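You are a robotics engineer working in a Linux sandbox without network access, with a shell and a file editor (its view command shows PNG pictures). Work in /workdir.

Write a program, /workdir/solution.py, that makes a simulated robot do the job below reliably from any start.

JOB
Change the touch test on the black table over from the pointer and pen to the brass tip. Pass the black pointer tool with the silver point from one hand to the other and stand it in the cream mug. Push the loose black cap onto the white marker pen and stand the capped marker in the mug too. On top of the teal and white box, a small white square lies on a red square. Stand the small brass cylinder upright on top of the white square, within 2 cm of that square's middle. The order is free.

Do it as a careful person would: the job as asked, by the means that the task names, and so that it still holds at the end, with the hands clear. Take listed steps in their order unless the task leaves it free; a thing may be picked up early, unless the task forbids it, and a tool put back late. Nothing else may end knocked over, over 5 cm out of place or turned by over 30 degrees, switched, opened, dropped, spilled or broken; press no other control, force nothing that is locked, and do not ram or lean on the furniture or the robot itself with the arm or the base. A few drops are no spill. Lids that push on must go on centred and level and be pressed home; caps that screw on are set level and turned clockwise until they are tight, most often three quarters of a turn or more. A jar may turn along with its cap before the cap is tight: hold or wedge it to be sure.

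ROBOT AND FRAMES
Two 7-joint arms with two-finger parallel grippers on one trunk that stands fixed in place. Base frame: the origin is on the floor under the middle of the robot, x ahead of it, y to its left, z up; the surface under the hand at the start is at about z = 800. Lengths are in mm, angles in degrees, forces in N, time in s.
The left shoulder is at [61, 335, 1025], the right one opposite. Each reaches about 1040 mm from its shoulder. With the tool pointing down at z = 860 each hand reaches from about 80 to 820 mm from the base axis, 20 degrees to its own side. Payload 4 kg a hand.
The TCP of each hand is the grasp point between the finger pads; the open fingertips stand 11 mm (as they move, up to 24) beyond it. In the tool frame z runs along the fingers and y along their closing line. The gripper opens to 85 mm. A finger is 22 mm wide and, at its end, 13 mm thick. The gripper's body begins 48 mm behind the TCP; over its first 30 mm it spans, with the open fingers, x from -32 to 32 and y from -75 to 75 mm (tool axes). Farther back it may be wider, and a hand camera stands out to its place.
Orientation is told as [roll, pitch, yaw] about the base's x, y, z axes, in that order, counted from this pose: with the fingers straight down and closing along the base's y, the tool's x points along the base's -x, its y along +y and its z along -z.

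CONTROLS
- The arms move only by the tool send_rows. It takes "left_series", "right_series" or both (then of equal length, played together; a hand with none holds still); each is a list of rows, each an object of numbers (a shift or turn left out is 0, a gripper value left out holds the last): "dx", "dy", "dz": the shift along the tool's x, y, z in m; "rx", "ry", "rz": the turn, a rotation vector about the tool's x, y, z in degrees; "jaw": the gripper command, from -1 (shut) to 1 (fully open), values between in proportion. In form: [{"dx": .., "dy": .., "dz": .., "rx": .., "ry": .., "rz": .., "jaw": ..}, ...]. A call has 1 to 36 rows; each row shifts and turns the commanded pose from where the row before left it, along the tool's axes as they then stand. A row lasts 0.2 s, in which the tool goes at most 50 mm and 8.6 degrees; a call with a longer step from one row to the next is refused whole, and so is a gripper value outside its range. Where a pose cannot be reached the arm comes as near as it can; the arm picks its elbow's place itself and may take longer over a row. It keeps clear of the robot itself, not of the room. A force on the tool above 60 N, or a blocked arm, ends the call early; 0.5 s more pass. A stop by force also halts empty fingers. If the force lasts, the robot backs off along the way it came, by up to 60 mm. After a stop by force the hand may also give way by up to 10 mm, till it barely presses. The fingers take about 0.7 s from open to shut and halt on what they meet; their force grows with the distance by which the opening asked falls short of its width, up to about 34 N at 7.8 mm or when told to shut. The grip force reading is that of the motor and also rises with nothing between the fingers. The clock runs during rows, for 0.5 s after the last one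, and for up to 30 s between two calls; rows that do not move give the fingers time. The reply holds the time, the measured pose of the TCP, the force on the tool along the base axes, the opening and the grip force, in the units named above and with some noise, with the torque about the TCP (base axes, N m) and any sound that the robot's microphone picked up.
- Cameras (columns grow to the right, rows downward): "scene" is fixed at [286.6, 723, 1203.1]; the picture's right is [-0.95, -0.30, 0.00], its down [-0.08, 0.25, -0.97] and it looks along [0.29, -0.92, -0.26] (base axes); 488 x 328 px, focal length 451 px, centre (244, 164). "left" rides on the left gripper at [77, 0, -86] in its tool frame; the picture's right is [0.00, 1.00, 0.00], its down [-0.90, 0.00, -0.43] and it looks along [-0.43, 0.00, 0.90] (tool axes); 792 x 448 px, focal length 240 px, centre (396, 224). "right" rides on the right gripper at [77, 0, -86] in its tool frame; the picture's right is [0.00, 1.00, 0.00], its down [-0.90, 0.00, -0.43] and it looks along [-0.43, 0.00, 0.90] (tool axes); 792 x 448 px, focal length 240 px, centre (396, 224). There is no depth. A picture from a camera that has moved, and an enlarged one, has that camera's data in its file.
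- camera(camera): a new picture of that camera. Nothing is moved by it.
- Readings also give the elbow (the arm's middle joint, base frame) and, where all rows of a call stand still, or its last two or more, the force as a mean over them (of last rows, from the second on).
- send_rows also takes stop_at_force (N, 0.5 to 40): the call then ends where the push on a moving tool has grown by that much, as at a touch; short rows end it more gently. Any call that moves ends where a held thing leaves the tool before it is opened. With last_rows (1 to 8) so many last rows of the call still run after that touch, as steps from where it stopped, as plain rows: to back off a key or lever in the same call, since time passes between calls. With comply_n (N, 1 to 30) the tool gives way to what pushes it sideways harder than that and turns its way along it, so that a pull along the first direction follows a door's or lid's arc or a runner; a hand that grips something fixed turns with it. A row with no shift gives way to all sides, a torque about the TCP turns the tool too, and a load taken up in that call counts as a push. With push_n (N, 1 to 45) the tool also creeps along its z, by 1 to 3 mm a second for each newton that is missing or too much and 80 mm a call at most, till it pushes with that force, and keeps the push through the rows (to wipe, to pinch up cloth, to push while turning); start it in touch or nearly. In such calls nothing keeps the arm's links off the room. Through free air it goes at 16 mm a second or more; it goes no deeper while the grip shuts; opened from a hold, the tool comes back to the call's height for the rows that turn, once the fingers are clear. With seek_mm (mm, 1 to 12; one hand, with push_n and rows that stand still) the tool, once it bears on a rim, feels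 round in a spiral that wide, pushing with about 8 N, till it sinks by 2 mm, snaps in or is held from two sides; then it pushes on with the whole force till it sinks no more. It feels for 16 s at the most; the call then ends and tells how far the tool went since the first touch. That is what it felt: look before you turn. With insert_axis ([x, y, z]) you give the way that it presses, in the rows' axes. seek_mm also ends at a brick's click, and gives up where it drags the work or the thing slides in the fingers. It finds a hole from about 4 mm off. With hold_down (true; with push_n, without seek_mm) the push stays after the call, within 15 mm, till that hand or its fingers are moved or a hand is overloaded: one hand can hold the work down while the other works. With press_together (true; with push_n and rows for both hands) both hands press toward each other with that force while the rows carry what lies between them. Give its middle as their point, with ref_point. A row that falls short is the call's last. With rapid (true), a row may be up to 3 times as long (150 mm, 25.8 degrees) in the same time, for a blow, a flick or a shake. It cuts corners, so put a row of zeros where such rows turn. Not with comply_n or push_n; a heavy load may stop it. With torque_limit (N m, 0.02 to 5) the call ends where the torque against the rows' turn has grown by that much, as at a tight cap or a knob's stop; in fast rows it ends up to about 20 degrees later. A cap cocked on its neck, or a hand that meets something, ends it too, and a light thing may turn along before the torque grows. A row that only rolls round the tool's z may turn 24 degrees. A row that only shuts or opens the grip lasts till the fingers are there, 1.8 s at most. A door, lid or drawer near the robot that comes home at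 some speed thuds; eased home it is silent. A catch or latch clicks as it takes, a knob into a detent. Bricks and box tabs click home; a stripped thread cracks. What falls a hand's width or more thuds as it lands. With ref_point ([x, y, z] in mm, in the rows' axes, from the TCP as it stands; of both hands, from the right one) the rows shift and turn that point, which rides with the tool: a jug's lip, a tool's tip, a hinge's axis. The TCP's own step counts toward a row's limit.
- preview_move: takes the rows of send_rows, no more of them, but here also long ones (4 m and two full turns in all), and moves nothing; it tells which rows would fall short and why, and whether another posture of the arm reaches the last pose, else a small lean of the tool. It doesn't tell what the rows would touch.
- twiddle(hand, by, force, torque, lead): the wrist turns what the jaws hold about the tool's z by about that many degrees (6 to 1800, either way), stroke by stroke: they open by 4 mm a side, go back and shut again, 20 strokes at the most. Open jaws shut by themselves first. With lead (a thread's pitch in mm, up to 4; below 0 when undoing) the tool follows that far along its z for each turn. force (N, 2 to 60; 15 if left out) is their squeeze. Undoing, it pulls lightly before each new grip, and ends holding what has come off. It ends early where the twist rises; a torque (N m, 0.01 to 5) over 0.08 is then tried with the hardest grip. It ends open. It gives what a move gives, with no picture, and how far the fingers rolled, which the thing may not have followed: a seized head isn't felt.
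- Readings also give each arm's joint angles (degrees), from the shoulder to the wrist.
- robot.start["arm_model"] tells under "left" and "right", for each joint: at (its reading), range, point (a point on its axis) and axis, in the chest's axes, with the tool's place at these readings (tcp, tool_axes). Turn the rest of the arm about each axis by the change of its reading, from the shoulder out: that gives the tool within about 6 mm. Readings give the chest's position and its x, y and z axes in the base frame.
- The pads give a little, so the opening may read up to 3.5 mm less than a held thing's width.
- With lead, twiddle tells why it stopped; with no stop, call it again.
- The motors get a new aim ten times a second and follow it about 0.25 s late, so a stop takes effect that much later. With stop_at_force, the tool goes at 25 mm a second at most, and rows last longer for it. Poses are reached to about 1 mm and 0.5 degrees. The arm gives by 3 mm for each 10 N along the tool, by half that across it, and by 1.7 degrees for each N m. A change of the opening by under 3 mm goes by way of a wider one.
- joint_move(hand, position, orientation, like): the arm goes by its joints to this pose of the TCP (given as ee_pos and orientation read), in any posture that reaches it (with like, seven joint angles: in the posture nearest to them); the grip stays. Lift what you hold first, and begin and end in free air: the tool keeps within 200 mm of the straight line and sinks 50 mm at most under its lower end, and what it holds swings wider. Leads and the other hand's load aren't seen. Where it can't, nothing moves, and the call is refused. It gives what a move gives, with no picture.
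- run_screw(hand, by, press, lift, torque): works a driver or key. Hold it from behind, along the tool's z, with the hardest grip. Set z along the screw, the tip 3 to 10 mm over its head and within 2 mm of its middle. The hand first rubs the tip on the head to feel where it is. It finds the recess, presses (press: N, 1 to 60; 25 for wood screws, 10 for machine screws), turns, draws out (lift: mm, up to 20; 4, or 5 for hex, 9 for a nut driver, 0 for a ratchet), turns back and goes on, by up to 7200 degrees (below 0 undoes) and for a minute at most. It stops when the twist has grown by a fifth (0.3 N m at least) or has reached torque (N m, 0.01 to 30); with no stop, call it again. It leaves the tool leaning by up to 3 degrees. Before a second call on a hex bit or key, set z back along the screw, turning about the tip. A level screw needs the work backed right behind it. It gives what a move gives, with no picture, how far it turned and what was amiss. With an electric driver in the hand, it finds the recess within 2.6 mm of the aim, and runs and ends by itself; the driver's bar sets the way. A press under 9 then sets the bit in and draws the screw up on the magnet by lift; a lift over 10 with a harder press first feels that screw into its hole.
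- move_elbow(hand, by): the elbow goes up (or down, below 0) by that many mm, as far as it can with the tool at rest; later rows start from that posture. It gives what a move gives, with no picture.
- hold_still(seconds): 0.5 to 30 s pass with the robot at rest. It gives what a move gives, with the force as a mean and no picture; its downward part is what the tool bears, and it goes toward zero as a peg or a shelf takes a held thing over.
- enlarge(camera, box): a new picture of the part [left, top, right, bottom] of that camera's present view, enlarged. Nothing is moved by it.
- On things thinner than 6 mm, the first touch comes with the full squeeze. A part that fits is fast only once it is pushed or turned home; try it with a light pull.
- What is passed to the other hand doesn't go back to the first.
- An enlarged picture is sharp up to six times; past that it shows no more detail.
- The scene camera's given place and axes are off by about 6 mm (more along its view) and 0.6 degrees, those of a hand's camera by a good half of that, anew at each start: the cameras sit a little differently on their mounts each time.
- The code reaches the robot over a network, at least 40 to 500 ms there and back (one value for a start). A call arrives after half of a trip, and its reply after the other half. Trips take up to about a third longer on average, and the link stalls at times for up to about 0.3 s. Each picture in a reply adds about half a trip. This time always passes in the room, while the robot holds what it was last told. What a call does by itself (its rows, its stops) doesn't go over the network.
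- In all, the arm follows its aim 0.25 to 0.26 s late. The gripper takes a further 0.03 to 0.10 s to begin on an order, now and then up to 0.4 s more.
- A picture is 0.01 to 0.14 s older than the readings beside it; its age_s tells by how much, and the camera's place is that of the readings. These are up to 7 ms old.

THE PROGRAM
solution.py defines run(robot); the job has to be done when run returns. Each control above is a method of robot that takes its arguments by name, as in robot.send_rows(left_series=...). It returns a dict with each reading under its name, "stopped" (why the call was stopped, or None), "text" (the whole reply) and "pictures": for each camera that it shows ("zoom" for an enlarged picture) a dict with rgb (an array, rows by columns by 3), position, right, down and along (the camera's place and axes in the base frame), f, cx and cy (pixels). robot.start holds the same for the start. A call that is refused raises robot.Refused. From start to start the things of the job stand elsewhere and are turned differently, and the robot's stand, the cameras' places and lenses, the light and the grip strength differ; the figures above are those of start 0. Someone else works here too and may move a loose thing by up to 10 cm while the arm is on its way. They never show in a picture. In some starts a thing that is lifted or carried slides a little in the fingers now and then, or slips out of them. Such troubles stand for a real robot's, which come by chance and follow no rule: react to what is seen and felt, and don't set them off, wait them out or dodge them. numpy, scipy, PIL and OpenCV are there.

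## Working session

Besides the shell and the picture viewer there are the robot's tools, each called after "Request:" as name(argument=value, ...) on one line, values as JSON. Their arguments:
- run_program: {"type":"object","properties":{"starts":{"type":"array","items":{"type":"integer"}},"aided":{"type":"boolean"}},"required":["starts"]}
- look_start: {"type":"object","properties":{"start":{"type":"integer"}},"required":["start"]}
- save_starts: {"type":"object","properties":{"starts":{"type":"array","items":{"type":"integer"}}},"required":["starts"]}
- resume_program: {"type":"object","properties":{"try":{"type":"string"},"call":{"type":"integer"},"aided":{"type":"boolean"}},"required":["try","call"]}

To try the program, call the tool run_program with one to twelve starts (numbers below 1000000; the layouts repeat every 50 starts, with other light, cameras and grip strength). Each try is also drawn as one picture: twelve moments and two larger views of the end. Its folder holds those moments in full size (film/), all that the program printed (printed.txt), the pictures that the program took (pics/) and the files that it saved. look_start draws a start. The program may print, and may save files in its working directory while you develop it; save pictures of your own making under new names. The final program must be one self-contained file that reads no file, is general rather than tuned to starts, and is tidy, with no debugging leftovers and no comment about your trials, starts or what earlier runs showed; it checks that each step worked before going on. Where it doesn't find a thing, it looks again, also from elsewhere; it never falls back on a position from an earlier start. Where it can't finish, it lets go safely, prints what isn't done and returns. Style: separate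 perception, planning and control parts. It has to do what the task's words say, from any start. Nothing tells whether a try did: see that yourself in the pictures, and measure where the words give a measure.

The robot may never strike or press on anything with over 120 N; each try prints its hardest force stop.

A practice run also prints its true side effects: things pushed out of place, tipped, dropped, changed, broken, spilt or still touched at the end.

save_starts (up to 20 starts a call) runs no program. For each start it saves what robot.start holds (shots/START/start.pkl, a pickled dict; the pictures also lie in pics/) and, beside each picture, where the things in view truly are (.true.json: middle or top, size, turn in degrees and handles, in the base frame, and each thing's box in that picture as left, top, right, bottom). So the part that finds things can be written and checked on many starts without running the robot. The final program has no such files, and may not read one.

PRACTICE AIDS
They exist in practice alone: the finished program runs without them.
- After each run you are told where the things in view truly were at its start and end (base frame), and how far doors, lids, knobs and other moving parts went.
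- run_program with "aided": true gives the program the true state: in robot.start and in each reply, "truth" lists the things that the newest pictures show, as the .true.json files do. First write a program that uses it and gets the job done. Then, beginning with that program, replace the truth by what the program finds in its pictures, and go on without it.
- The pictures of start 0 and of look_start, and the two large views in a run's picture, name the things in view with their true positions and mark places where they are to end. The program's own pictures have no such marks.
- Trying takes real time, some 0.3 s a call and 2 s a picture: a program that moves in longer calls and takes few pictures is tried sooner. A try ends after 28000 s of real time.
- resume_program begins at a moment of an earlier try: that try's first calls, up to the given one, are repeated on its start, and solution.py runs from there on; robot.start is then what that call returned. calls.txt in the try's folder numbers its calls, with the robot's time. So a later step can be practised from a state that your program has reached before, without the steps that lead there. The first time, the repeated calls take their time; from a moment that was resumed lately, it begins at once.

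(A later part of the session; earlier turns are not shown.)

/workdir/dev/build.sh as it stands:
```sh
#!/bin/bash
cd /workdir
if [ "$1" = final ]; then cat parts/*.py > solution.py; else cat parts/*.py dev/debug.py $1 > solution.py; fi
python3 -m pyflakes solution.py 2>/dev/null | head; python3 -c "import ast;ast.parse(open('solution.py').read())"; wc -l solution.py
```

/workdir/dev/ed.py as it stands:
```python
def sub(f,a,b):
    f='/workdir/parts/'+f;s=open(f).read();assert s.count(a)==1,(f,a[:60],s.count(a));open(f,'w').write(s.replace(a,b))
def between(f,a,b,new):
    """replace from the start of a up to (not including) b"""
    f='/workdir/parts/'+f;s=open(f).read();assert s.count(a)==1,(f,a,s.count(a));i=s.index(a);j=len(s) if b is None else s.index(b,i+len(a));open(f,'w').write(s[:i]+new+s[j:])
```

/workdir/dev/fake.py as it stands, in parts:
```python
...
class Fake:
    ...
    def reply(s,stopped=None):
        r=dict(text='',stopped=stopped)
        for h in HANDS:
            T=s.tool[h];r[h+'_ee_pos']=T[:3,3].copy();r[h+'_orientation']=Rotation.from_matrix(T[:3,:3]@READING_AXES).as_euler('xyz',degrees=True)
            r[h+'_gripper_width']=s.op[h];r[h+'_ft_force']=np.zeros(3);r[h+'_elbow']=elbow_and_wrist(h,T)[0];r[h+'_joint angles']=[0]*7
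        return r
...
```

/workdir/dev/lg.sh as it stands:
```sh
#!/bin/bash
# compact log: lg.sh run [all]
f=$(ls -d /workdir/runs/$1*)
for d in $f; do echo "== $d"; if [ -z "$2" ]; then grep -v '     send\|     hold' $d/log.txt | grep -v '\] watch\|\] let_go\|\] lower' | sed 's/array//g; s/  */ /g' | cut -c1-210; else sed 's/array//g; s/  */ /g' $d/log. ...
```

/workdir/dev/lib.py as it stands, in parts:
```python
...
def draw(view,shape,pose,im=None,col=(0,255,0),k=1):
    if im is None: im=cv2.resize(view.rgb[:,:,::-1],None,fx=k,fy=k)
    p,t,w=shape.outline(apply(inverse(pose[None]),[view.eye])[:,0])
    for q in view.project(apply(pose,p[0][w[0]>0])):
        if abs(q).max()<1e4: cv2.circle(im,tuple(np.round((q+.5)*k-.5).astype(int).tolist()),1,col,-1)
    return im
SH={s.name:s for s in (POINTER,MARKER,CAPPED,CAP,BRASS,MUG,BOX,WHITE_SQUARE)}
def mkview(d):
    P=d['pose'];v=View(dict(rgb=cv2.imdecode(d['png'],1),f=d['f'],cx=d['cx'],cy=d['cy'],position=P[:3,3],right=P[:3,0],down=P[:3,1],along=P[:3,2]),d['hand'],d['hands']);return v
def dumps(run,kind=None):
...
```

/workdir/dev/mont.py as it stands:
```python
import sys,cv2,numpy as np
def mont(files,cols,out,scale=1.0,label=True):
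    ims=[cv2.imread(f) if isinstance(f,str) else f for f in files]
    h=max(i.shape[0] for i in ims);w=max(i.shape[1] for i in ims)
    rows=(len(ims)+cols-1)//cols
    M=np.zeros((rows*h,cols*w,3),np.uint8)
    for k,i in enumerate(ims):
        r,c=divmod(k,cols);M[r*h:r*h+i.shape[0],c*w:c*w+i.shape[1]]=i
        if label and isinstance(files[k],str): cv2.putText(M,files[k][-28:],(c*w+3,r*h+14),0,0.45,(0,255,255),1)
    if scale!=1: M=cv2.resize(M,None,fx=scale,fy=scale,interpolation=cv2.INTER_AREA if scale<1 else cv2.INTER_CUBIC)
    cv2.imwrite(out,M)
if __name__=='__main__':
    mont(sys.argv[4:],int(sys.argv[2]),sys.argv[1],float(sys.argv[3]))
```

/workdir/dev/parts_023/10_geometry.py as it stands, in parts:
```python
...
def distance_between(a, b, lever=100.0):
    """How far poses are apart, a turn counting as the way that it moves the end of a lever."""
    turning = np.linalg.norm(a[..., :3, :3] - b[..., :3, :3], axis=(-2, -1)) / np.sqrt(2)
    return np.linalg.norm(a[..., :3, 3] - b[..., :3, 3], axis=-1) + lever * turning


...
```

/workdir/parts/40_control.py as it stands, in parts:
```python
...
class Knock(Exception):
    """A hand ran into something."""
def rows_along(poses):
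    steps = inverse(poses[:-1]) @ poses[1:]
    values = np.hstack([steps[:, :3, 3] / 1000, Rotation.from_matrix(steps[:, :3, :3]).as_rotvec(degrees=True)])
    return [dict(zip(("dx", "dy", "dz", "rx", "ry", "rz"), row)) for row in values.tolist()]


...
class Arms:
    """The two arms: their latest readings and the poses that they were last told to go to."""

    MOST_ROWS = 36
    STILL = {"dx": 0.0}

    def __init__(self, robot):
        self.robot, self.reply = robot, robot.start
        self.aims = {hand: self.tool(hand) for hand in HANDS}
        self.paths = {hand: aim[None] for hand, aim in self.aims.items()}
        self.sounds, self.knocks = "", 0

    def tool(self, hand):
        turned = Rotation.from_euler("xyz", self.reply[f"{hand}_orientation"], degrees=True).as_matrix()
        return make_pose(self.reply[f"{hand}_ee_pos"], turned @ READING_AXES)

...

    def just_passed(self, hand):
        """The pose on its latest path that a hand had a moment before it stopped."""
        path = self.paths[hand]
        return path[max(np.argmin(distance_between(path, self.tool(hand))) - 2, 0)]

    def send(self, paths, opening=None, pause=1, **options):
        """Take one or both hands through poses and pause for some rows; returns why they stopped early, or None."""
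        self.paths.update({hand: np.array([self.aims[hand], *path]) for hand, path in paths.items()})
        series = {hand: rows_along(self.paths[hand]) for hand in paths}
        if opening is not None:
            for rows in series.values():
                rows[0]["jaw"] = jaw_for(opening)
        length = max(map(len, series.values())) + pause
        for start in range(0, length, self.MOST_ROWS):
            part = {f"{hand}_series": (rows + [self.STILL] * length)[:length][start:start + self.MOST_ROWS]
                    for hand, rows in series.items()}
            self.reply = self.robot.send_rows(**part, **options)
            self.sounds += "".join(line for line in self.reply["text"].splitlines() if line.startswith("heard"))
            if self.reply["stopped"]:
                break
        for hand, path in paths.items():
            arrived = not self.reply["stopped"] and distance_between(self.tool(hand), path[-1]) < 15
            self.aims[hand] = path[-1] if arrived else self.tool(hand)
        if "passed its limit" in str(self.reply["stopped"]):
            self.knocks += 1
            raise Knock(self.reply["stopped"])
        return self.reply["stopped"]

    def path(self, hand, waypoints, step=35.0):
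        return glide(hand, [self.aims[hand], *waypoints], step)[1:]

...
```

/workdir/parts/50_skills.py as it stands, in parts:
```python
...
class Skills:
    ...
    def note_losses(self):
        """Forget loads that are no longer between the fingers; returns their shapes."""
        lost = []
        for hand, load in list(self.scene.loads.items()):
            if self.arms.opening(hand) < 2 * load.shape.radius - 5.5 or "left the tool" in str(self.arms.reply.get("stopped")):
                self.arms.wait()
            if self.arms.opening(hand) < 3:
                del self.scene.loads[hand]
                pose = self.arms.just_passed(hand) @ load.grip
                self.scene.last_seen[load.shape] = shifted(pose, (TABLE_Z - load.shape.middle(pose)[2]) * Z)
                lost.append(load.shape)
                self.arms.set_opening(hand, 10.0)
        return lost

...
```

```bash
cd /workdir/dev; cat > e1.py <<'EOF'
from ed import *
f='40_control.py'
sub(f,'''    MOST_ROWS = 36
''','''    MOST_ROWS = 36
    LOSS_LAG = 4    # rows that pass before the loss of a load stops a hand
''')
sub(f,'''        self.paths = {hand: aim[None] for hand, aim in self.aims.items()}
''','''        self.just_passed = dict(self.aims)
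''')
between(f,'    def just_passed(','    def send(','')
sub(f,'''        self.paths.update({hand: np.array([self.aims[hand], *path]) for hand, path in paths.items()})
        series = {hand: rows_along(self.paths[hand]) for hand in paths}
''','''        paths = {hand: np.array([self.aims[hand], *path]) for hand, path in paths.items()}
        series = {hand: rows_along(path) for hand, path in paths.items()}
''')
between(f,'''        for hand, path in paths.items():
            arrived''','    def path(','''        stopped = self.reply["stopped"]
        for hand, path in paths.items():
            misses = distance_between(path, self.tool(hand))
            self.aims[hand] = path[-1] if misses[-1] < 15 and not stopped else self.tool(hand)
            self.just_passed[hand] = path[max(np.argmin(misses) - (self.LOSS_LAG if stopped else 1), 0)]
        if "passed its limit" in str(stopped):
            self.knocks += 1
            raise Knock(stopped)
        return stopped

''')
sub('50_skills.py','self.arms.just_passed(hand)','self.arms.just_passed[hand]')
EOF
python e1.py; grep -n "\.paths" ../parts/*.py debug.py; ./build.sh; cp -r ../parts parts_035
```

```text
2441 solution.py
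```

Request:
run_program(starts=[62,53,78,112,55,60])

```text
start 62: the program ran to its end; ended at 309 s after 174 calls; force stops 0; side effects: none; picture: runs/035_start62/film.png
truly, at the start (base frame, mm): black pointer tool middle [653.0, 52.0, 811.0], turned 168.0 degrees; mug middle [725.0, -102.0, 847.0], turned 45.0 degrees; white marker pen middle [622.0, -86.0, 808.0], turned -2.0 degrees; brass test cylinder middle [483.0, 51.0, 820.0], turned -39.0 degrees; white square middle [690.0, 240.0, 894.0], turned 0.0 degrees; black marker cap middle [499.0, -130.0, 821.0], turned 0.0 degrees; lamp head middle [698.0, 335.0, 1375.0], turned to 0.0 degrees (shut -25.0, open 25.0)
truly, at the end (base frame, mm): black pointer tool middle [701.0, -104.0, 865.0], turned -38.0 degrees; mug middle [725.0, -102.0, 847.0], turned 45.0 degrees; white marker pen middle [721.0, -131.0, 871.0], turned 76.0 degrees; brass test cylinder middle [691.0, 243.0, 917.0], turned -39.0 degrees; white square middle [690.0, 240.0, 894.0], turned 0.0 degrees; red test square middle [690.0, 240.0, 886.0], turned 0.0 degrees; teal and white box middle [703.0, 267.0, 840.0], turned -1.0 degrees; black marker cap middle [720.0, -132.0, 928.0], turned 8.0 degrees; lamp swivel foot middle [708.0, 478.0, 890.0], turned to 0.0 degrees (shut -60.0, open 60.0); lower lamp arm middle [648.0, 563.0, 1084.0], turned to 0.0 degrees (shut -20.0, open 20.0); camera lead middle [878.0, 239.0, 1028.0]
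truly, parts that move: lamp head turns from -25 (shut) to 25 (open) degrees: 0 at the start, 0 to 0 on the way, 0 at the end; lamp swivel foot turns from -60 (shut) to 60 (open) degrees: 0 at the start, 0 to 0 on the way, 0 at the end; lower lamp arm turns from -20 (shut) to 20 (open) degrees: 0 at the start, 0 to 0 on the way, 0 at the end; upper lamp arm turns from -25 (shut) to 25 (open) degrees: 0 at the start, 0 to 0 on the way, 0 at the end
Done.
placed 3 calls 174 cpu 88

start 53: the program ran to its end; ended at 342 s after 181 calls; force stops 0; side effects: none; picture: runs/035_start53/film.png
truly, at the start (base frame, mm): black pointer tool middle [868.0, -35.0, 811.0], turned 28.0 degrees; mug middle [643.0, -187.0, 847.0], turned 88.0 degrees; white marker pen middle [572.0, -86.0, 808.0], turned -2.0 degrees; brass test cylinder middle [505.0, -74.0, 820.0], turned 128.0 degrees; white square middle [640.0, 240.0, 894.0], turned 0.0 degrees; black marker cap middle [449.0, -130.0, 821.0], turned 0.0 degrees; red test square middle [640.0, 240.0, 886.0], turned 0.0 degrees; lamp head middle [648.0, 335.0, 1375.0], turned to 0.0 degrees (shut -25.0, open 25.0); teal and white box middle [653.0, 267.0, 840.0], turned -1.0 degrees
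truly, at the end (base frame, mm): black pointer tool middle [633.0, -192.0, 865.0], turned -42.0 degrees; mug middle [643.0, -187.0, 847.0], turned 88.0 degrees; white marker pen middle [635.0, -222.0, 871.0], turned 33.0 degrees; brass test cylinder middle [641.0, 240.0, 917.0], turned 128.0 degrees; white square middle [640.0, 240.0, 894.0], turned 0.0 degrees; black marker cap middle [634.0, -222.0, 928.0], turned -2.0 degrees; red test square middle [640.0, 240.0, 886.0], turned 0.0 degrees; teal and white box middle [653.0, 267.0, 840.0], turned -1.0 degrees; lamp swivel foot middle [658.0, 478.0, 890.0], turned to 0.0 degrees (shut -60.0, open 60.0); lower lamp arm middle [598.0, 563.0, 1084.0], turned to 0.0 degrees (shut -20.0, open 20.0); camera lead middle [828.0, 239.0, 1028.0]
truly, parts that move: lamp head turns from -25 (shut) to 25 (open) degrees: 0 at the start, 0 to 0 on the way, 0 at the end; lamp swivel foot turns from -60 (shut) to 60 (open) degrees: 0 at the start, 0 to 0 on the way, 0 at the end; lower lamp arm turns from -20 (shut) to 20 (open) degrees: 0 at the start, 0 to 0 on the way, 0 at the end; upper lamp arm turns from -25 (shut) to 25 (open) degrees: 0 at the start, 0 to 0 on the way, 0 at the end
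Done.
placed 3 calls 181 cpu 78

start 78: the program ran to its end; ended at 610 s after 380 calls; force stops 0; side effects: none; picture: runs/035_start78/film.png
truly, at the start (base frame, mm): black pointer tool middle [902.0, -16.0, 811.0], turned -170.0 degrees; mug middle [789.0, -231.0, 847.0], turned -172.0 degrees; white marker pen middle [622.0, -86.0, 808.0], turned -2.0 degrees; brass test cylinder middle [517.0, -19.0, 820.0], turned 96.0 degrees; white square middle [690.0, 240.0, 894.0], turned 0.0 degrees; red test square middle [690.0, 240.0, 886.0], turned 0.0 degrees; teal and white box middle [703.0, 267.0, 840.0], turned -1.0 degrees; black marker cap middle [499.0, -130.0, 821.0], turned 0.0 degrees; lamp head middle [698.0, 335.0, 1375.0], turned to 0.0 degrees (shut -25.0, open 25.0)
truly, at the end (base frame, mm): black pointer tool middle [795.0, -220.0, 865.0], turned -25.0 degrees; mug middle [789.0, -231.0, 847.0], turned -172.0 degrees; white marker pen middle [824.0, -216.0, 871.0], turned 154.0 degrees; brass test cylinder middle [690.0, 240.0, 917.0], turned 96.0 degrees; white square middle [690.0, 240.0, 894.0], turned 0.0 degrees; red test square middle [690.0, 240.0, 886.0], turned 0.0 degrees; teal and white box middle [703.0, 267.0, 840.0], turned -1.0 degrees; lamp swivel foot middle [708.0, 478.0, 890.0], turned to 0.0 degrees (shut -60.0, open 60.0); lower lamp arm middle [648.0, 563.0, 1084.0], turned to 0.0 degrees (shut -20.0, open 20.0); black marker cap middle [823.0, -216.0, 928.0], turned 15.0 degrees; camera lead middle [878.0, 239.0, 1028.0]
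truly, parts that move: lamp head turns from -25 (shut) to 25 (open) degrees: 0 at the start, 0 to 0 on the way, 0 at the end; lamp swivel foot turns from -60 (shut) to 60 (open) degrees: 0 at the start, 0 to 0 on the way, 0 at the end; lower lamp arm turns from -20 (shut) to 20 (open) degrees: 0 at the start, 0 to 0 on the way, 0 at the end; upper lamp arm turns from -25 (shut) to 25 (open) degrees: 0 at the start, 0 to 0 on the way, 0 at the end
Trouble: the right hand did not get through: stopped in row 15 (right hand): the held thing left the tool; the commanded pose is now the measured one
Trouble: the left hand did not get through: stopped in row 11 (left hand): the held thing left the tool; the commanded pose is now the measured one
Trouble: the marker is no longer where it was
Trouble: the cap did not go on
Trouble: the right hand finds no way back
Done.
placed 3 calls 380 cpu 130

start 112: the program ran to its end; ended at 395 s after 213 calls; force stops 0; side effects: none; picture: runs/035_start112/film.png
truly, at the start (base frame, mm): black pointer tool middle [653.0, 52.0, 811.0], turned 168.0 degrees; mug middle [725.0, -102.0, 847.0], turned 45.0 degrees; white marker pen middle [622.0, -86.0, 808.0], turned -2.0 degrees; brass test cylinder middle [483.0, 51.0, 820.0], turned -39.0 degrees; white square middle [690.0, 240.0, 894.0], turned 0.0 degrees; red test square middle [690.0, 240.0, 886.0], turned 0.0 degrees; black marker cap middle [499.0, -130.0, 821.0], turned 0.0 degrees; lamp head middle [698.0, 335.0, 1375.0], turned to 0.0 degrees (shut -25.0, open 25.0); teal and white box middle [703.0, 267.0, 840.0], turned -1.0 degrees; lower lamp arm middle [648.0, 563.0, 1084.0], turned to 0.0 degrees (shut -20.0, open 20.0); upper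 lamp arm middle [643.0, 569.0, 1245.0], turned to 0.0 degrees (shut -25.0, open 25.0)
truly, at the end (base frame, mm): black pointer tool middle [724.0, -125.0, 865.0], turned 130.0 degrees; mug middle [725.0, -102.0, 847.0], turned 45.0 degrees; white marker pen middle [693.0, -104.0, 871.0], turned 82.0 degrees; brass test cylinder middle [692.0, 236.0, 917.0], turned -40.0 degrees; white square middle [690.0, 240.0, 894.0], turned 0.0 degrees; red test square middle [690.0, 240.0, 886.0], turned 0.0 degrees; teal and white box middle [703.0, 267.0, 840.0], turned -1.0 degrees; black marker cap middle [682.0, -97.0, 927.0], turned 9.0 degrees; lamp swivel foot middle [708.0, 478.0, 890.0], turned to 0.0 degrees (shut -60.0, open 60.0); lower lamp arm middle [648.0, 563.0, 1084.0], turned to 0.0 degrees (shut -20.0, open 20.0); camera lead middle [878.0, 239.0, 1028.0]; upper lamp arm middle [643.0, 569.0, 1245.0], turned to 0.0 degrees (shut -25.0, open 25.0)
truly, parts that move: lamp head turns from -25 (shut) to 25 (open) degrees: 0 at the start, 0 to 0 on the way, 0 at the end; lower lamp arm turns from -20 (shut) to 20 (open) degrees: 0 at the start, 0 to 0 on the way, 0 at the end; upper lamp arm turns from -25 (shut) to 25 (open) degrees: 0 at the start, 0 to 0 on the way, 0 at the end; lamp swivel foot turns from -60 (shut) to 60 (open) degrees: 0 at the start, 0 to 0 on the way, 0 at the end
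Trouble: the left hand did not get through: stopped in row 10 (left hand): the held thing left the tool; the commanded pose is now the measured one
Done.
placed 3 calls 213 cpu 90

start 55: the program ran to its end; ended at 318 s after 184 calls; force stops 0; side effects: none; picture: runs/035_start55/film.png
truly, at the start (base frame, mm): black pointer tool middle [506.0, -45.0, 811.0], turned 74.0 degrees; mug middle [582.0, -223.0, 847.0], turned -94.0 degrees; white marker pen middle [572.0, -36.0, 808.0], turned -2.0 degrees; brass test cylinder middle [639.0, 58.0, 820.0], turned 85.0 degrees; white square middle [640.0, 290.0, 894.0], turned 0.0 degrees; black marker cap middle [449.0, -80.0, 821.0], turned 0.0 degrees; red test square middle [640.0, 290.0, 886.0], turned 0.0 degrees; lamp head middle [648.0, 385.0, 1375.0], turned to 0.0 degrees (shut -25.0, open 25.0)
truly, at the end (base frame, mm): black pointer tool middle [576.0, -193.0, 865.0], turned -73.0 degrees; mug middle [582.0, -223.0, 847.0], turned -93.0 degrees; white marker pen middle [570.0, -224.0, 872.0], turned 30.0 degrees; brass test cylinder middle [640.0, 294.0, 917.0], turned 84.0 degrees; white square middle [640.0, 291.0, 894.0], turned 0.0 degrees; black marker cap middle [565.0, -231.0, 928.0], turned -20.0 degrees; red test square middle [640.0, 290.0, 886.0], turned 0.0 degrees; teal and white box middle [653.0, 317.0, 840.0], turned -1.0 degrees; lamp swivel foot middle [658.0, 528.0, 890.0], turned to 0.0 degrees (shut -60.0, open 60.0); camera lead middle [828.0, 289.0, 1028.0]
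truly, parts that move: lamp head turns from -25 (shut) to 25 (open) degrees: 0 at the start, 0 to 0 on the way, 0 at the end; lamp swivel foot turns from -60 (shut) to 60 (open) degrees: 0 at the start, 0 to 0 on the way, 0 at the end; lower lamp arm turns from -20 (shut) to 20 (open) degrees: 0 at the start, 0 to 0 on the way, 0 at the end; upper lamp arm turns from -25 (shut) to 25 (open) degrees: 0 at the start, 0 to 0 on the way, 0 at the end
Done.
placed 3 calls 184 cpu 78

start 60: the program ran to its end; ended at 306 s after 202 calls; force stops 0; side effects: none; picture: runs/035_start60/film.png
truly, at the start (base frame, mm): black pointer tool middle [865.0, 68.0, 811.0], turned 106.0 degrees; mug middle [683.0, -194.0, 847.0], turned -110.0 degrees; white marker pen middle [572.0, -36.0, 808.0], turned -2.0 degrees; brass test cylinder middle [445.0, 84.0, 820.0], turned 179.0 degrees; white square middle [640.0, 290.0, 894.0], turned 0.0 degrees; black marker cap middle [449.0, -80.0, 821.0], turned 0.0 degrees; red test square middle [640.0, 290.0, 886.0], turned 0.0 degrees; lamp head middle [648.0, 385.0, 1375.0], turned to 0.0 degrees (shut -25.0, open 25.0); teal and white box middle [653.0, 317.0, 840.0], turned -1.0 degrees; camera lead middle [828.0, 289.0, 1028.0]
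truly, at the end (base frame, mm): black pointer tool middle [701.0, -168.0, 865.0], turned -154.0 degrees; mug middle [683.0, -194.0, 847.0], turned -110.0 degrees; white marker pen middle [675.0, -179.0, 871.0], turned 46.0 degrees; brass test cylinder middle [640.0, 289.0, 917.0], turned -119.0 degrees; white square middle [640.0, 290.0, 894.0], turned 0.0 degrees; red test square middle [640.0, 290.0, 886.0], turned 0.0 degrees; teal and white box middle [653.0, 317.0, 840.0], turned -1.0 degrees; black marker cap middle [674.0, -179.0, 928.0], turned 0.0 degrees; lamp swivel foot middle [658.0, 528.0, 890.0], turned to 0.0 degrees (shut -60.0, open 60.0); lower lamp arm middle [598.0, 613.0, 1084.0], turned to 0.0 degrees (shut -20.0, open 20.0); camera lead middle [828.0, 289.0, 1028.0]
truly, parts that move: lamp head turns from -25 (shut) to 25 (open) degrees: 0 at the start, 0 to 0 on the way, 0 at the end; lamp swivel foot turns from -60 (shut) to 60 (open) degrees: 0 at the start, 0 to 0 on the way, 0 at the end; lower lamp arm turns from -20 (shut) to 20 (open) degrees: 0 at the start, 0 to 0 on the way, 0 at the end
Trouble: the left hand did not get through: stopped in row 18 (left hand): the held thing left the tool; the commanded pose is now the measured one
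Done.
placed 3 calls 202 cpu 75
```

```bash
cd /workdir; dev/lg.sh 035_start78 | sed -n '/stow_marker/,$p' | grep -v "plan \|recognise mug" | cut -c1-170 | head -90
```

```text
[131 219s c78] stow_marker 
[131 219s c79] pick cap
[137 234s c83] recognise cap True 0.66 (([ 500.3, -129.6, 821. ]), 0, -1) None
[137 234s c84] recognise marker False 0.0 (([622.8, -85.5, 808.5]), 89, 0) None
[137 234s c84] recognise brass cylinder False 0.0 (([518. , -18.8, 820. ]), 0, -1) None
[141 246s c84] pick marker
[147 254s c86] recognise marker False 0.01 (([622.8, -85.5, 808.5]), 89, 0) None
[147 254s c86] TROUBLE in confirm the marker is no longer where it was
[147 254s c86] stow_marker 
[147 254s c86] pick marker
[150 257s c87] recognise marker True 0.5 (([ 796.5, -145.8, 808.5]), -108, 0) None
[154 262s c89] recognise marker True 0.62 (([ 796.3, -145.3, 808.5]), -109, 0) None
[160 272s c90] put_cap_on right
[167 286s c91] press_cap right
[167 286s c91] aim_cap right
[172 288s c92] held cap left 2 0.39 o[8.2 0. 6.2] ax-55.0 -> o[ 4.6 -0.5 11.1] ax-41.1 | mid [494.5 152.6 991.3] tilt 150.7 None
[174 288s c92] held marker right 2 0.24 o[18.8 -0. 28.8] ax-110.0 -> o[18.1 0.4 26.9] ax-108.9 | mid [487. 133.6 932.2] tilt 43.0 None
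[180 295s c93] held cap left 2 0.33 o[ 4.6 -0.5 11.1] ax-41.1 -> o[ 3.2 0.2 12.6] ax-41.9 | mid [493.9 156.1 998.7] tilt 136.7 None
[182 295s c94] held marker right 2 0.31 o[18.1 0.4 26.9] ax-108.9 -> o[16.3 0.9 28.8] ax-110.0 | mid [486.9 134.9 933. ] tilt 42.6 None
[205 333s c94] press_cap right
[205 333s c94] aim_cap right
[210 335s c94] held cap left 2 0.35 o[ 3.2 0.2 12.6] ax-41.9 -> o[ 2.7 -0.7 13.1] ax-41.9 | mid [ 495.5 156.1 1000.3] tilt 138.0 None
[212 335s c95] held marker right 2 0.31 o[16.3 0.9 28.8] ax-110.0 -> o[16.2 0.2 29.9] ax-110.6 | mid [487.4 135.6 932.1] tilt 41.8 None
[237 375s c95] lay_down left left
[248 399s c101] recognise cap True 0.22 (([ 666.3, -117.4, 821. ]), 0, -1) None
[248 399s c101] TROUBLE in put_cap_on the cap did not go on
[248 399s c101] stow_marker 
[251 409s c101] TROUBLE in go_home the right hand finds no way back
[257 418s c101] set_brass 
[257 418s c101] pick brass cylinder
[263 425s c103] recognise brass cylinder True 0.84 (([517.5, -19. , 820. ]), 0, -1) None
[267 433s c103] bring_over left white square
[275 445s c104] held brass cylinder left 2 0.51 o[ 7.5 -0. -1.3] ax-30.0 -> o[ 8. -0.5 -0.6] ax-31.6 | mid [688.3 242.1 952.6] tilt 177.8 None
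[277 445s c105] recognise white square True 0.45 (([690.5, 241.2, 897. ]), 0, 1) None
[283 455s c105] check_square 
[289 463s c106] recognise brass cylinder True 0.67 (([690.8, 240. , 917. ]), 0, -1) None
[289 463s c107] recognise white square True 0.58 (([690. , 240.8, 897. ]), 0, 1) None
[289 463s c107] stow_marker 
[295 469s c111] recognise cap True 0.67 (([ 666.1, -117.7, 821. ]), 0, -1) None
[298 476s c112] recognise marker True 0.58 (([ 428.5, -322.3, 808.5]), -153, 0) None
[298 476s c113] pick cap
[304 484s c117] recognise cap True 0.56 (([ 664.8, -117.7, 821. ]), -90, -1) None
[309 496s c117] pick marker
[315 507s c119] recognise marker True 0.51 (([ 427.5, -322.3, 808.5]), -153, 0) None
[320 516s c119] put_cap_on right
[325 527s c121] press_cap right
[325 527s c121] aim_cap right
[330 529s c121] held cap left 2 0.46 o[ 8.2 -0. 6.2] ax-55.0 -> o[ 8.7 -1.5 7.2] ax-55.0 | mid [465.4 61.2 938.6] tilt 102.1 None
[332 529s c122] held marker right 2 0.39 o[-56. -0. 17.5] ax90.0 -> o[-55. 1. 17.9] ax89.4 | mid [427.6 17.6 896.9] tilt 76.1 None
[347 555s c122] hand_on right
[349 558s c123] bring_over left mug
[359 576s c125] held capped marker left 2 0.48 o[-107.5 4.6 88.6] ax125.0 -> o[-107.1 0.6 88.6] ax125.0 | mid [ 826.3 -215.4 995. ] tilt 1.2 None
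[368 594s c127] check_mug capped marker
[378 605s c130] in mug capped marker 0.42 [ 824.6 -216.2 872.4] tilt 0.6 None
[380 610s c130] END ['brass cylinder', 'pointer', 'capped marker']
```

```bash
cd /workdir; dev/lg.sh 035_start78 all | sed -n '/^\[147 254s c86\] stow/,/^\[257 /p' | cut -c1-150 | sed 's/ q \[.*de [0-9]*//' | head -110; ls runs/035_start78/pics | sed -n '1,200p' | tr '\n' ' ' | cut -c1-1500
```

```text
[147 254s c86] stow_marker 
[147 254s c86] pick marker
[147 254s c86] watch right
[149 257s c86] send 3 r[ 609. -110. 956.] tilt 5 az 1 tw 90 w 85.1 0.1 F [0.7, -1.0, 0.0] 
[150 257s c87] recognise marker True 0.5 (([ 796.5, -145.8, 808.5]), -108, 0) None
[150 257s c88] plan 9.3 r[ 805. -109. 829.] tilt 20 az 36 tw 36 52.0 o[18.8 -0. 28.8] ax-110.0
[152 262s c89] send 10 r[ 793. -116. 898.] tilt 20 az 37 tw 36 w 52.1 0.0 F [0.5, 0.3, -0.3] 
[154 262s c89] recognise marker True 0.62 (([ 796.3, -145.3, 808.5]), -109, 0) None
[154 262s c89] recognise mug False 0.0 (([ 807.2, -227.5, 847.5]), 0, -1) None
[155 264s c89] send 3 r[ 796. -112. 875.] tilt 20 az 36 tw 35 w 52.1 0.0 F [0.5, 0.2, 0.3] 
[156 265s c89] send 2 r[ 799. -113. 873.] tilt 20 az 35 tw 35 w 52.1 0.1 F [-0.2, 0.1, -0.3] 
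[157 268s c89] send 12 5.0 r[ 806. -109. 830.] tilt 20 az 35 tw 35 w 52.1 0.1 F [0.0, -0.4, 0.1] 
[158 270s c89] send 2 r[ 806. -109. 830.] tilt 20 az 35 tw 35 w 17.0 37.0 F [0.2, 0.0, 0.8] 
[160 272s c89] send 5 r[ 800. -112. 879.] tilt 20 az 35 tw 35 w 17.0 36.7 F [0.1, 0.5, 0.8] 
[160 272s c90] put_cap_on right
[162 276s c90] send 13 l[ 502. 176. 1102.] tilt 22 az -27 tw 17 w 18.3 36.7 F [-0.4, -0.1, -0.2] 
[165 284s c91] send 32 r[470. 101. 909.] tilt 60 az 120 tw -105 w 17.0 36.8 F [-0.4, -1.2, 0.2] 
[167 286s c91] send 4 l[ 512. 171. 1042.] tilt 22 az -27 tw 17 w 18.3 36.5 F [0.6, 0.2, 0.1] 
[167 286s c91] press_cap right
[167 286s c91] aim_cap right
[168 288s c91] send 9 4.0 l[ 494. 160. 1019.] tilt 22 az -27 tw 17 w 18.3 37.0 F [0.2, 0.6, -0.2] 
[172 288s c92] held cap left 2 0.39 o[8.2 0. 6.2] ax-55.0 -> o[ 4.6 -0.5 11.1] ax-41.1 | mid [494.5 152.6 991.3] tilt 150.7 None
[174 288s c92] held marker right 2 0.24 o[18.8 -0. 28.8] ax-110.0 -> o[18.1 0.4 26.9] ax-108.9 | mid [487. 133.6 932.2] tilt 43.0 None
[175 293s c93] send 7 l[ 520. 179. 1049.] tilt 16 az -73 tw 16 w 18.3 36.9 F [0.5, 0.1, 0.8] 
[176 295s c93] send 9 4.0 l[ 502. 166. 1026.] tilt 16 az -72 tw 16 w 18.3 36.7 F [-0.2, 0.0, 1.1] 
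[180 295s c93] held cap left 2 0.33 o[ 4.6 -0.5 11.1] ax-41.1 -> o[ 3.2 0.2 12.6] ax-41.9 | mid [493.9 156.1 998.7] tilt 136.7 None
[182 295s c94] held marker right 2 0.31 o[18.1 0.4 26.9] ax-108.9 -> o[16.3 0.9 28.8] ax-110.0 | mid [486.9 134.9 933. ] tilt 42.6 None
[183 300s c94] send 8 l[ 548. 180. 1030.] tilt 17 az -69 tw 16 w 18.3 37.0 F [-0.2, -0.1, -0.1] 
[184 301s c94] send 4 l[ 548. 180. 1030.] tilt 17 az -69 tw 16 w 18.3 36.9 F [0.4, -0.2, -0.2] 
[185 304s c94] send 10 6.0 l[ 528. 167. 1004.] tilt 17 az -69 tw 16 w 18.3 37.5 F [-0.6, 0.2, 1.1] 
[186 305s c94] send 4 l[ 526. 166. 1003.] tilt 17 az -69 tw 16 w 18.3 37.0 F [-0.7, 1.3, 0.9] 
[187 307s c94] send 4 l[ 524. 165. 1001.] tilt 17 az -69 tw 16 w 18.3 36.7 F [-1.6, 0.4, 2.0] 
[188 308s c94] send 4 l[ 521. 164. 1000.] tilt 17 az -69 tw 16 w 18.3 36.8 F [-0.9, 0.0, 0.7] 
[189 309s c94] send 4 l[518. 163. 998.] tilt 17 az -69 tw 16 w 18.3 37.3 F [-0.9, 1.1, 0.2] 
[190 311s c94] send 4 l[516. 162. 996.] tilt 17 az -69 tw 16 w 18.3 36.8 F [-0.5, 0.6, 2.6] 
[191 312s c94] send 4 l[516. 163. 998.] tilt 17 az -69 tw 16 w 18.3 36.8 F [-0.1, 0.7, -0.9] 
[192 314s c94] send 4 l[517. 164. 999.] tilt 17 az -69 tw 16 w 18.3 37.0 F [-0.1, 0.1, 0.1] 
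[193 315s c94] send 4 l[ 518. 164. 1001.] tilt 17 az -69 tw 16 w 18.3 37.2 F [-0.3, 1.0, -0.1] 
[194 316s c94] send 4 l[ 520. 165. 1003.] tilt 17 az -69 tw 16 w 18.3 37.0 F [-0.3, -0.1, 0.1] 
[195 318s c94] send 4 l[ 521. 166. 1004.] tilt 17 az -69 tw 16 w 18.3 36.6 F [0.0, -0.1, 0.1] 
[196 319s c94] send 4 l[ 521. 166. 1006.] tilt 17 az -69 tw 16 w 18.3 36.9 F [0.5, -0.8, -0.6] 
[197 321s c94] send 4 l[ 523. 166. 1008.] tilt 17 az -69 tw 16 w 18.3 36.3 F [0.7, -0.1, -0.3] 
[198 322s c94] send 4 l[ 524. 167. 1009.] tilt 17 az -69 tw 16 w 18.3 36.4 F [0.1, 0.7, -0.2] 
[199 324s c94] send 4 l[ 525. 168. 1011.] tilt 17 az -69 tw 16 w 18.3 36.8 F [0.2, -0.2, -1.3] 
[200 325s c94] send 4 l[ 526. 168. 1012.] tilt 17 az -69 tw 16 w 18.3 36.7 F [0.2, 0.2, 0.1] 
[201 326s c94] send 4 l[ 527. 169. 1014.] tilt 17 az -69 tw 16 w 18.3 36.5 F [0.2, -0.1, 0.8] 
[202 328s c94] send 4 l[ 529. 170. 1015.] tilt 17 az -69 tw 16 w 18.3 36.8 F [-0.2, 0.0, 0.0] 
[203 329s c94] send 4 l[ 530. 170. 1016.] tilt 17 az -69 tw 16 w 18.3 36.3 F [-0.4, -0.5, -0.7] 
[204 331s c94] send 4 l[ 531. 171. 1018.] tilt 17 az -69 tw 16 w 18.3 36.7 F [0.0, 0.2, 0.6] 
[205 333s c94] send 7 l[ 522. 177. 1052.] tilt 17 az -69 tw 16 w 18.3 36.8 F [0.8, 0.3, 0.5] 
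[205 333s c94] press_cap right
[205 333s c94] aim_cap right
[206 335s c94] send 9 4.0 l[ 504. 165. 1029.] tilt 17 az -69 tw 16 w 18.3 36.3 F [-0.1, 0.1, -0.1] 
[210 335s c94] held cap left 2 0.35 o[ 3.2 0.2 12.6] ax-41.9 -> o[ 2.7 -0.7 13.1] ax-41.9 | mid [ 495.5 156.1 1000.3] tilt 138.0 None
[212 335s c95] held marker right 2 0.31 o[16.3 0.9 28.8] ax-110.0 -> o[16.2 0.2 29.9] ax-110.6 | mid [487.4 135.6 932.1] tilt 41.8 None
[213 340s c95] send 8 l[ 550. 179. 1030.] tilt 17 az -67 tw 17 w 18.3 36.6 F [0.7, -1.1, 0.5] 
[214 341s c95] send 2 l[ 548. 179. 1031.] tilt 17 az -67 tw 17 w 18.3 36.7 F [-1.0, -0.2, -0.1] 
[215 342s c95] send 4 l[ 548. 179. 1031.] tilt 17 az -67 tw 17 w 18.3 37.1 F [0.2, 0.4, 0.5] 
[216 345s c95] send 10 6.0 l[ 528. 165. 1005.] tilt 18 az -67 tw 17 w 18.3 36.9 F [-0.9, -0.4, 0.7] 
[217 346s c95] send 4 l[ 526. 164. 1003.] tilt 18 az -67 tw 17 w 17.5 36.4 F [-0.5, 0.7, 1.9] 
[218 348s c95] send 4 l[ 524. 163. 1002.] tilt 18 az -67 tw 17 w 17.5 36.5 F [-0.7, 0.2, 0.9] 
[219 349s c95] send 4 l[ 522. 162. 1000.] tilt 18 az -67 tw 17 w 17.5 36.6 F [-0.6, -0.5, 2.4] 
[220 350s c95] send 4 l[519. 160. 998.] tilt 18 az -67 tw 17 w 17.5 37.1 F [-0.4, -0.4, 2.2] 
[221 352s c95] send 4 l[517. 159. 997.] tilt 18 az -67 tw 17 w 17.5 36.8 F [0.1, 0.3, 2.2] 
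[222 353s c95] send 4 l[515. 158. 995.] tilt 18 az -67 tw 17 w 17.5 36.8 F [-0.4, 0.8, 1.2] 
[223 355s c95] send 4 l[516. 158. 998.] tilt 18 az -67 tw 17 w 17.5 36.7 F [0.5, -0.2, -0.1] 
[224 356s c95] send 4 l[516. 159. 999.] tilt 18 az -67 tw 17 w 17.5 36.9 F [0.4, -0.2, 0.1] 
[225 358s c95] send 4 l[ 518. 159. 1000.] tilt 18 az -67 tw 17 w 17.5 36.7 F [-0.7, -0.2, 0.1] 
[226 359s c95] send 4 l[ 518. 160. 1002.] tilt 18 az -67 tw 17 w 17.5 36.7 F [-0.2, 0.0, 0.2] 
[227 360s c95] send 4 l[ 520. 161. 1004.] tilt 18 az -67 tw 17 w 17.5 36.3 F [0.2, -0.1, -0.3] 
[228 362s c95] send 4 l[ 520. 162. 1004.] tilt 18 az -67 tw 17 w 17.5 36.6 F [0.5, 0.9, -0.6] 
[229 363s c95] send 4 l[ 521. 162. 1007.] tilt 18 az -67 tw 17 w 17.5 36.9 F [-0.1, -0.7, 0.4] 
[230 365s c95] send 4 l[ 522. 163. 1008.] tilt 18 az -67 tw 17 w 17.5 36.7 F [-0.1, 0.2, -0.6] 
[231 366s c95] send 4 l[ 523. 164. 1009.] tilt 18 az -67 tw 17 w 17.5 36.9 F [0.1, 0.6, -0.2] 
[232 368s c95] send 4 l[ 524. 165. 1011.] tilt 18 az -67 tw 17 w 17.5 37.1 F [0.1, 0.5, 0.3] 
[233 369s c95] send 4 l[ 525. 164. 1013.] tilt 18 az -67 tw 17 w 17.5 36.8 F [-0.4, 0.7, 0.6] 
[234 370s c95] send 4 l[ 526. 165. 1014.] tilt 18 az -67 tw 17 w 18.0 37.2 F [-0.7, 0.1, 0.0] 
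[235 372s c95] send 4 l[ 527. 166. 1015.] tilt 18 az -67 tw 17 w 18.0 37.0 F [0.1, -0.6, 0.1] 
[236 373s c95] send 4 l[ 529. 167. 1017.] tilt 18 az -67 tw 17 w 18.0 36.5 F [0.1, 0.3, -0.3] 
[237 375s c95] send 7 l[ 521. 174. 1053.] tilt 18 az -67 tw 17 w 18.0 36.3 F [-0.5, 0.0, 0.0] 
[237 375s c95] lay_down left left
[237 375s c98] plan 1.6 l[ 670. -117. 850.] tilt 42 az -19 tw -14 34.2 
[239 385s c98] send 26 r[ 464. -299. 950.] tilt 15 az 30 tw 30 w 17.0 36.5 F [0.0, -0.3, -0.5] 
[241 390s c99] send 20 l[ 670. -119. 885.] tilt 42 az -18 tw -14 w 17.5 36.8 F [-0.1, -0.6, 0.5] 
[241 390s c99] lower 
[242 391s c99] send 2 l[ 670. -117. 886.] tilt 42 az -19 tw -14 w 17.5 36.7 F [-0.4, 0.2, 0.4] 
[243 392s c99] send 2 l[ 669. -118. 885.] tilt 42 az -18 tw -14 w 17.5 36.5 F [0.2, 0.8, -0.1] 
[244 396s c99] send 20 3.0 l[ 669. -118. 839.] tilt 42 az -18 tw -14 w 18.3 37.2 F [-0.3, -0.6, 0.3] 
[244 396s c99] let_go 
[245 398s c99] send 2 l[ 669. -118. 839.] tilt 42 az -18 tw -14 w 34.0 0.1 F [0.1, 0.3, 0.1] 
[246 399s c99] send 5 l[ 648. -110. 895.] tilt 42 az -18 tw -14 w 34.0 0.0 F [-0.8, -0.1, -0.4] 
[248 399s c101] recognise cap True 0.22 (([ 666.3, -117.4, 821. ]), 0, -1) None
[248 399s c101] TROUBLE in put_cap_on the cap did not go on
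[248 399s c101] stow_marker 
[249 404s c101] send 10 10.0 r[ 460. -300. 984.] tilt 15 az 29 tw 30 w 17.0 37.1 F [0.7, -0.3, 0.0] 
[250 407s c101] send 9 10.0 r[ 456. -300. 1019.] tilt 15 az 29 tw 30 w 17.0 36.8 F [0.0, 0.0, -0.1] 
[251 409s c101] send 9 10.0 r[ 451. -302. 1053.] tilt 15 az 29 tw 30 w 0.0 23.8 F [1.0, 0.5, -0.2] ['heard: thud'
[251 409s c101] TROUBLE in go_home the right hand finds no way back
[253 412s c101] send 2 r[ 451. -302. 1053.] tilt 15 az 29 tw 30 w 10.0 0.0 F [-0.5, -1.0, -0.9] 
[255 416s c101] send 16 l[ 378. 463. 1046.] tilt 5 az 10 tw -0 w 34.0 0.0 F [0.6, 0.5, -0.6] 
[257 418s c101] send 7 r[ 379. -463. 1045.] tilt 5 az -11 tw -0 w 10.0 0.0 F [0.1, -0.2, 0.0] 
000_left.json 000_left.png 000_right.json 000_right.png 000_scene.json 000_scene.png 002_left.json 002_left.png 003_right.json 003_right.png 006_left.json 006_left.png 007_right.json 007_right.png 009_left.json 009_left.png 010_right.json 010_right.png 016_right.json 016_right.png 018_zoom.json 018_zoom.png 025_right.json 025_right.png 036_right.json 036_right.png 040_right.json 040_right.png 041_zoom.json 041_zoom.png 048_right.json 048_right.png 056_left.json 056_left.png 057_right.json 057_right.png 058_zoom.json 058_zoom.png 059_zoom.json 059_zoom.png 077_left.json 077_left.png 078_zoom.json 078_zoom.png 082_left.json 082_left.png 083_zoom.json 083_zoom.png 086_left.json 086_left.png 090_left.json 090_left.png 091_zoom.json 091_zoom.png 094_left.json 094_left.png 095_zoom.json 095_zoom.png 099_left.json 099_left.png 100_zoom.json 100_zoom.png 101_zoom.json 101_zoom.png 104_left.json 104_left.png 105_zoom.json 105_zoom.png 109_left.json 109_left.png 115_left.json 115_left.png 116_zoom.json 116_zoom.png 124_left.json 124_left.png 131_left.json 131_left.png 132_right.json 132_right.png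 133_zoom.json 133_zoom.png 134_zoom.json 134_zoom.png 135_zoom.json 135_zoom.png 136_zoom.json 136_zoom.png 141_right.json 141_right.png 148_right.json 148_right.png 149_zoom.json 149_zoom.png 153_right.json 153_right.png 154_zoom.json 154_zoom.png 160_left.json 160_left.png 161_zoom.json 161_zoom.png 172_right.json 172_right.png 173_zoom.json 173_zoom.png 176_right.json 176_right.png 179_righ
```

```bash
cd /workdir/dev; cat > t1.py <<'EOF'
from lib import *
D=[d for d in dumps('035_start78') if d['kind']=='held' and d['n'] in (174,182,172)]
ims=[]
for d in D:
    sh=SH[d['shape']]
    for vd in d['views']:
        v=mkview(vd);tool=v.hands[d['holder']][0]
        ims.append(cv2.resize(draw(v,sh,tool@d['fit']),(528,299)))
cv2.imwrite('/workdir/dev/o.png',np.vstack([np.hstack(ims[i:i+2]) for i in range(0,len(ims),2)]))
EOF
python t1.py
```

```text
Traceback (most recent call last):
  File "/workdir/dev/t1.py", line 5, in <module>
    sh=SH[d['shape']]
       ~~^^^^^^^^^^^^
KeyError: <lib.Shape object at 0x7f81fe81eea0>
```

View /workdir/dev/o.png

```text
The path /workdir/dev/o.png does not exist. Please provide a valid path.
```

```bash
cd /workdir/dev; sed -i "s/sh=SH\[d\['shape'\]\]/sh=d['shape']/; s/v=mkview(vd)/v=vd if isinstance(vd,View) else mkview(vd)/" t1.py; python t1.py
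```

```text
(no output)
```

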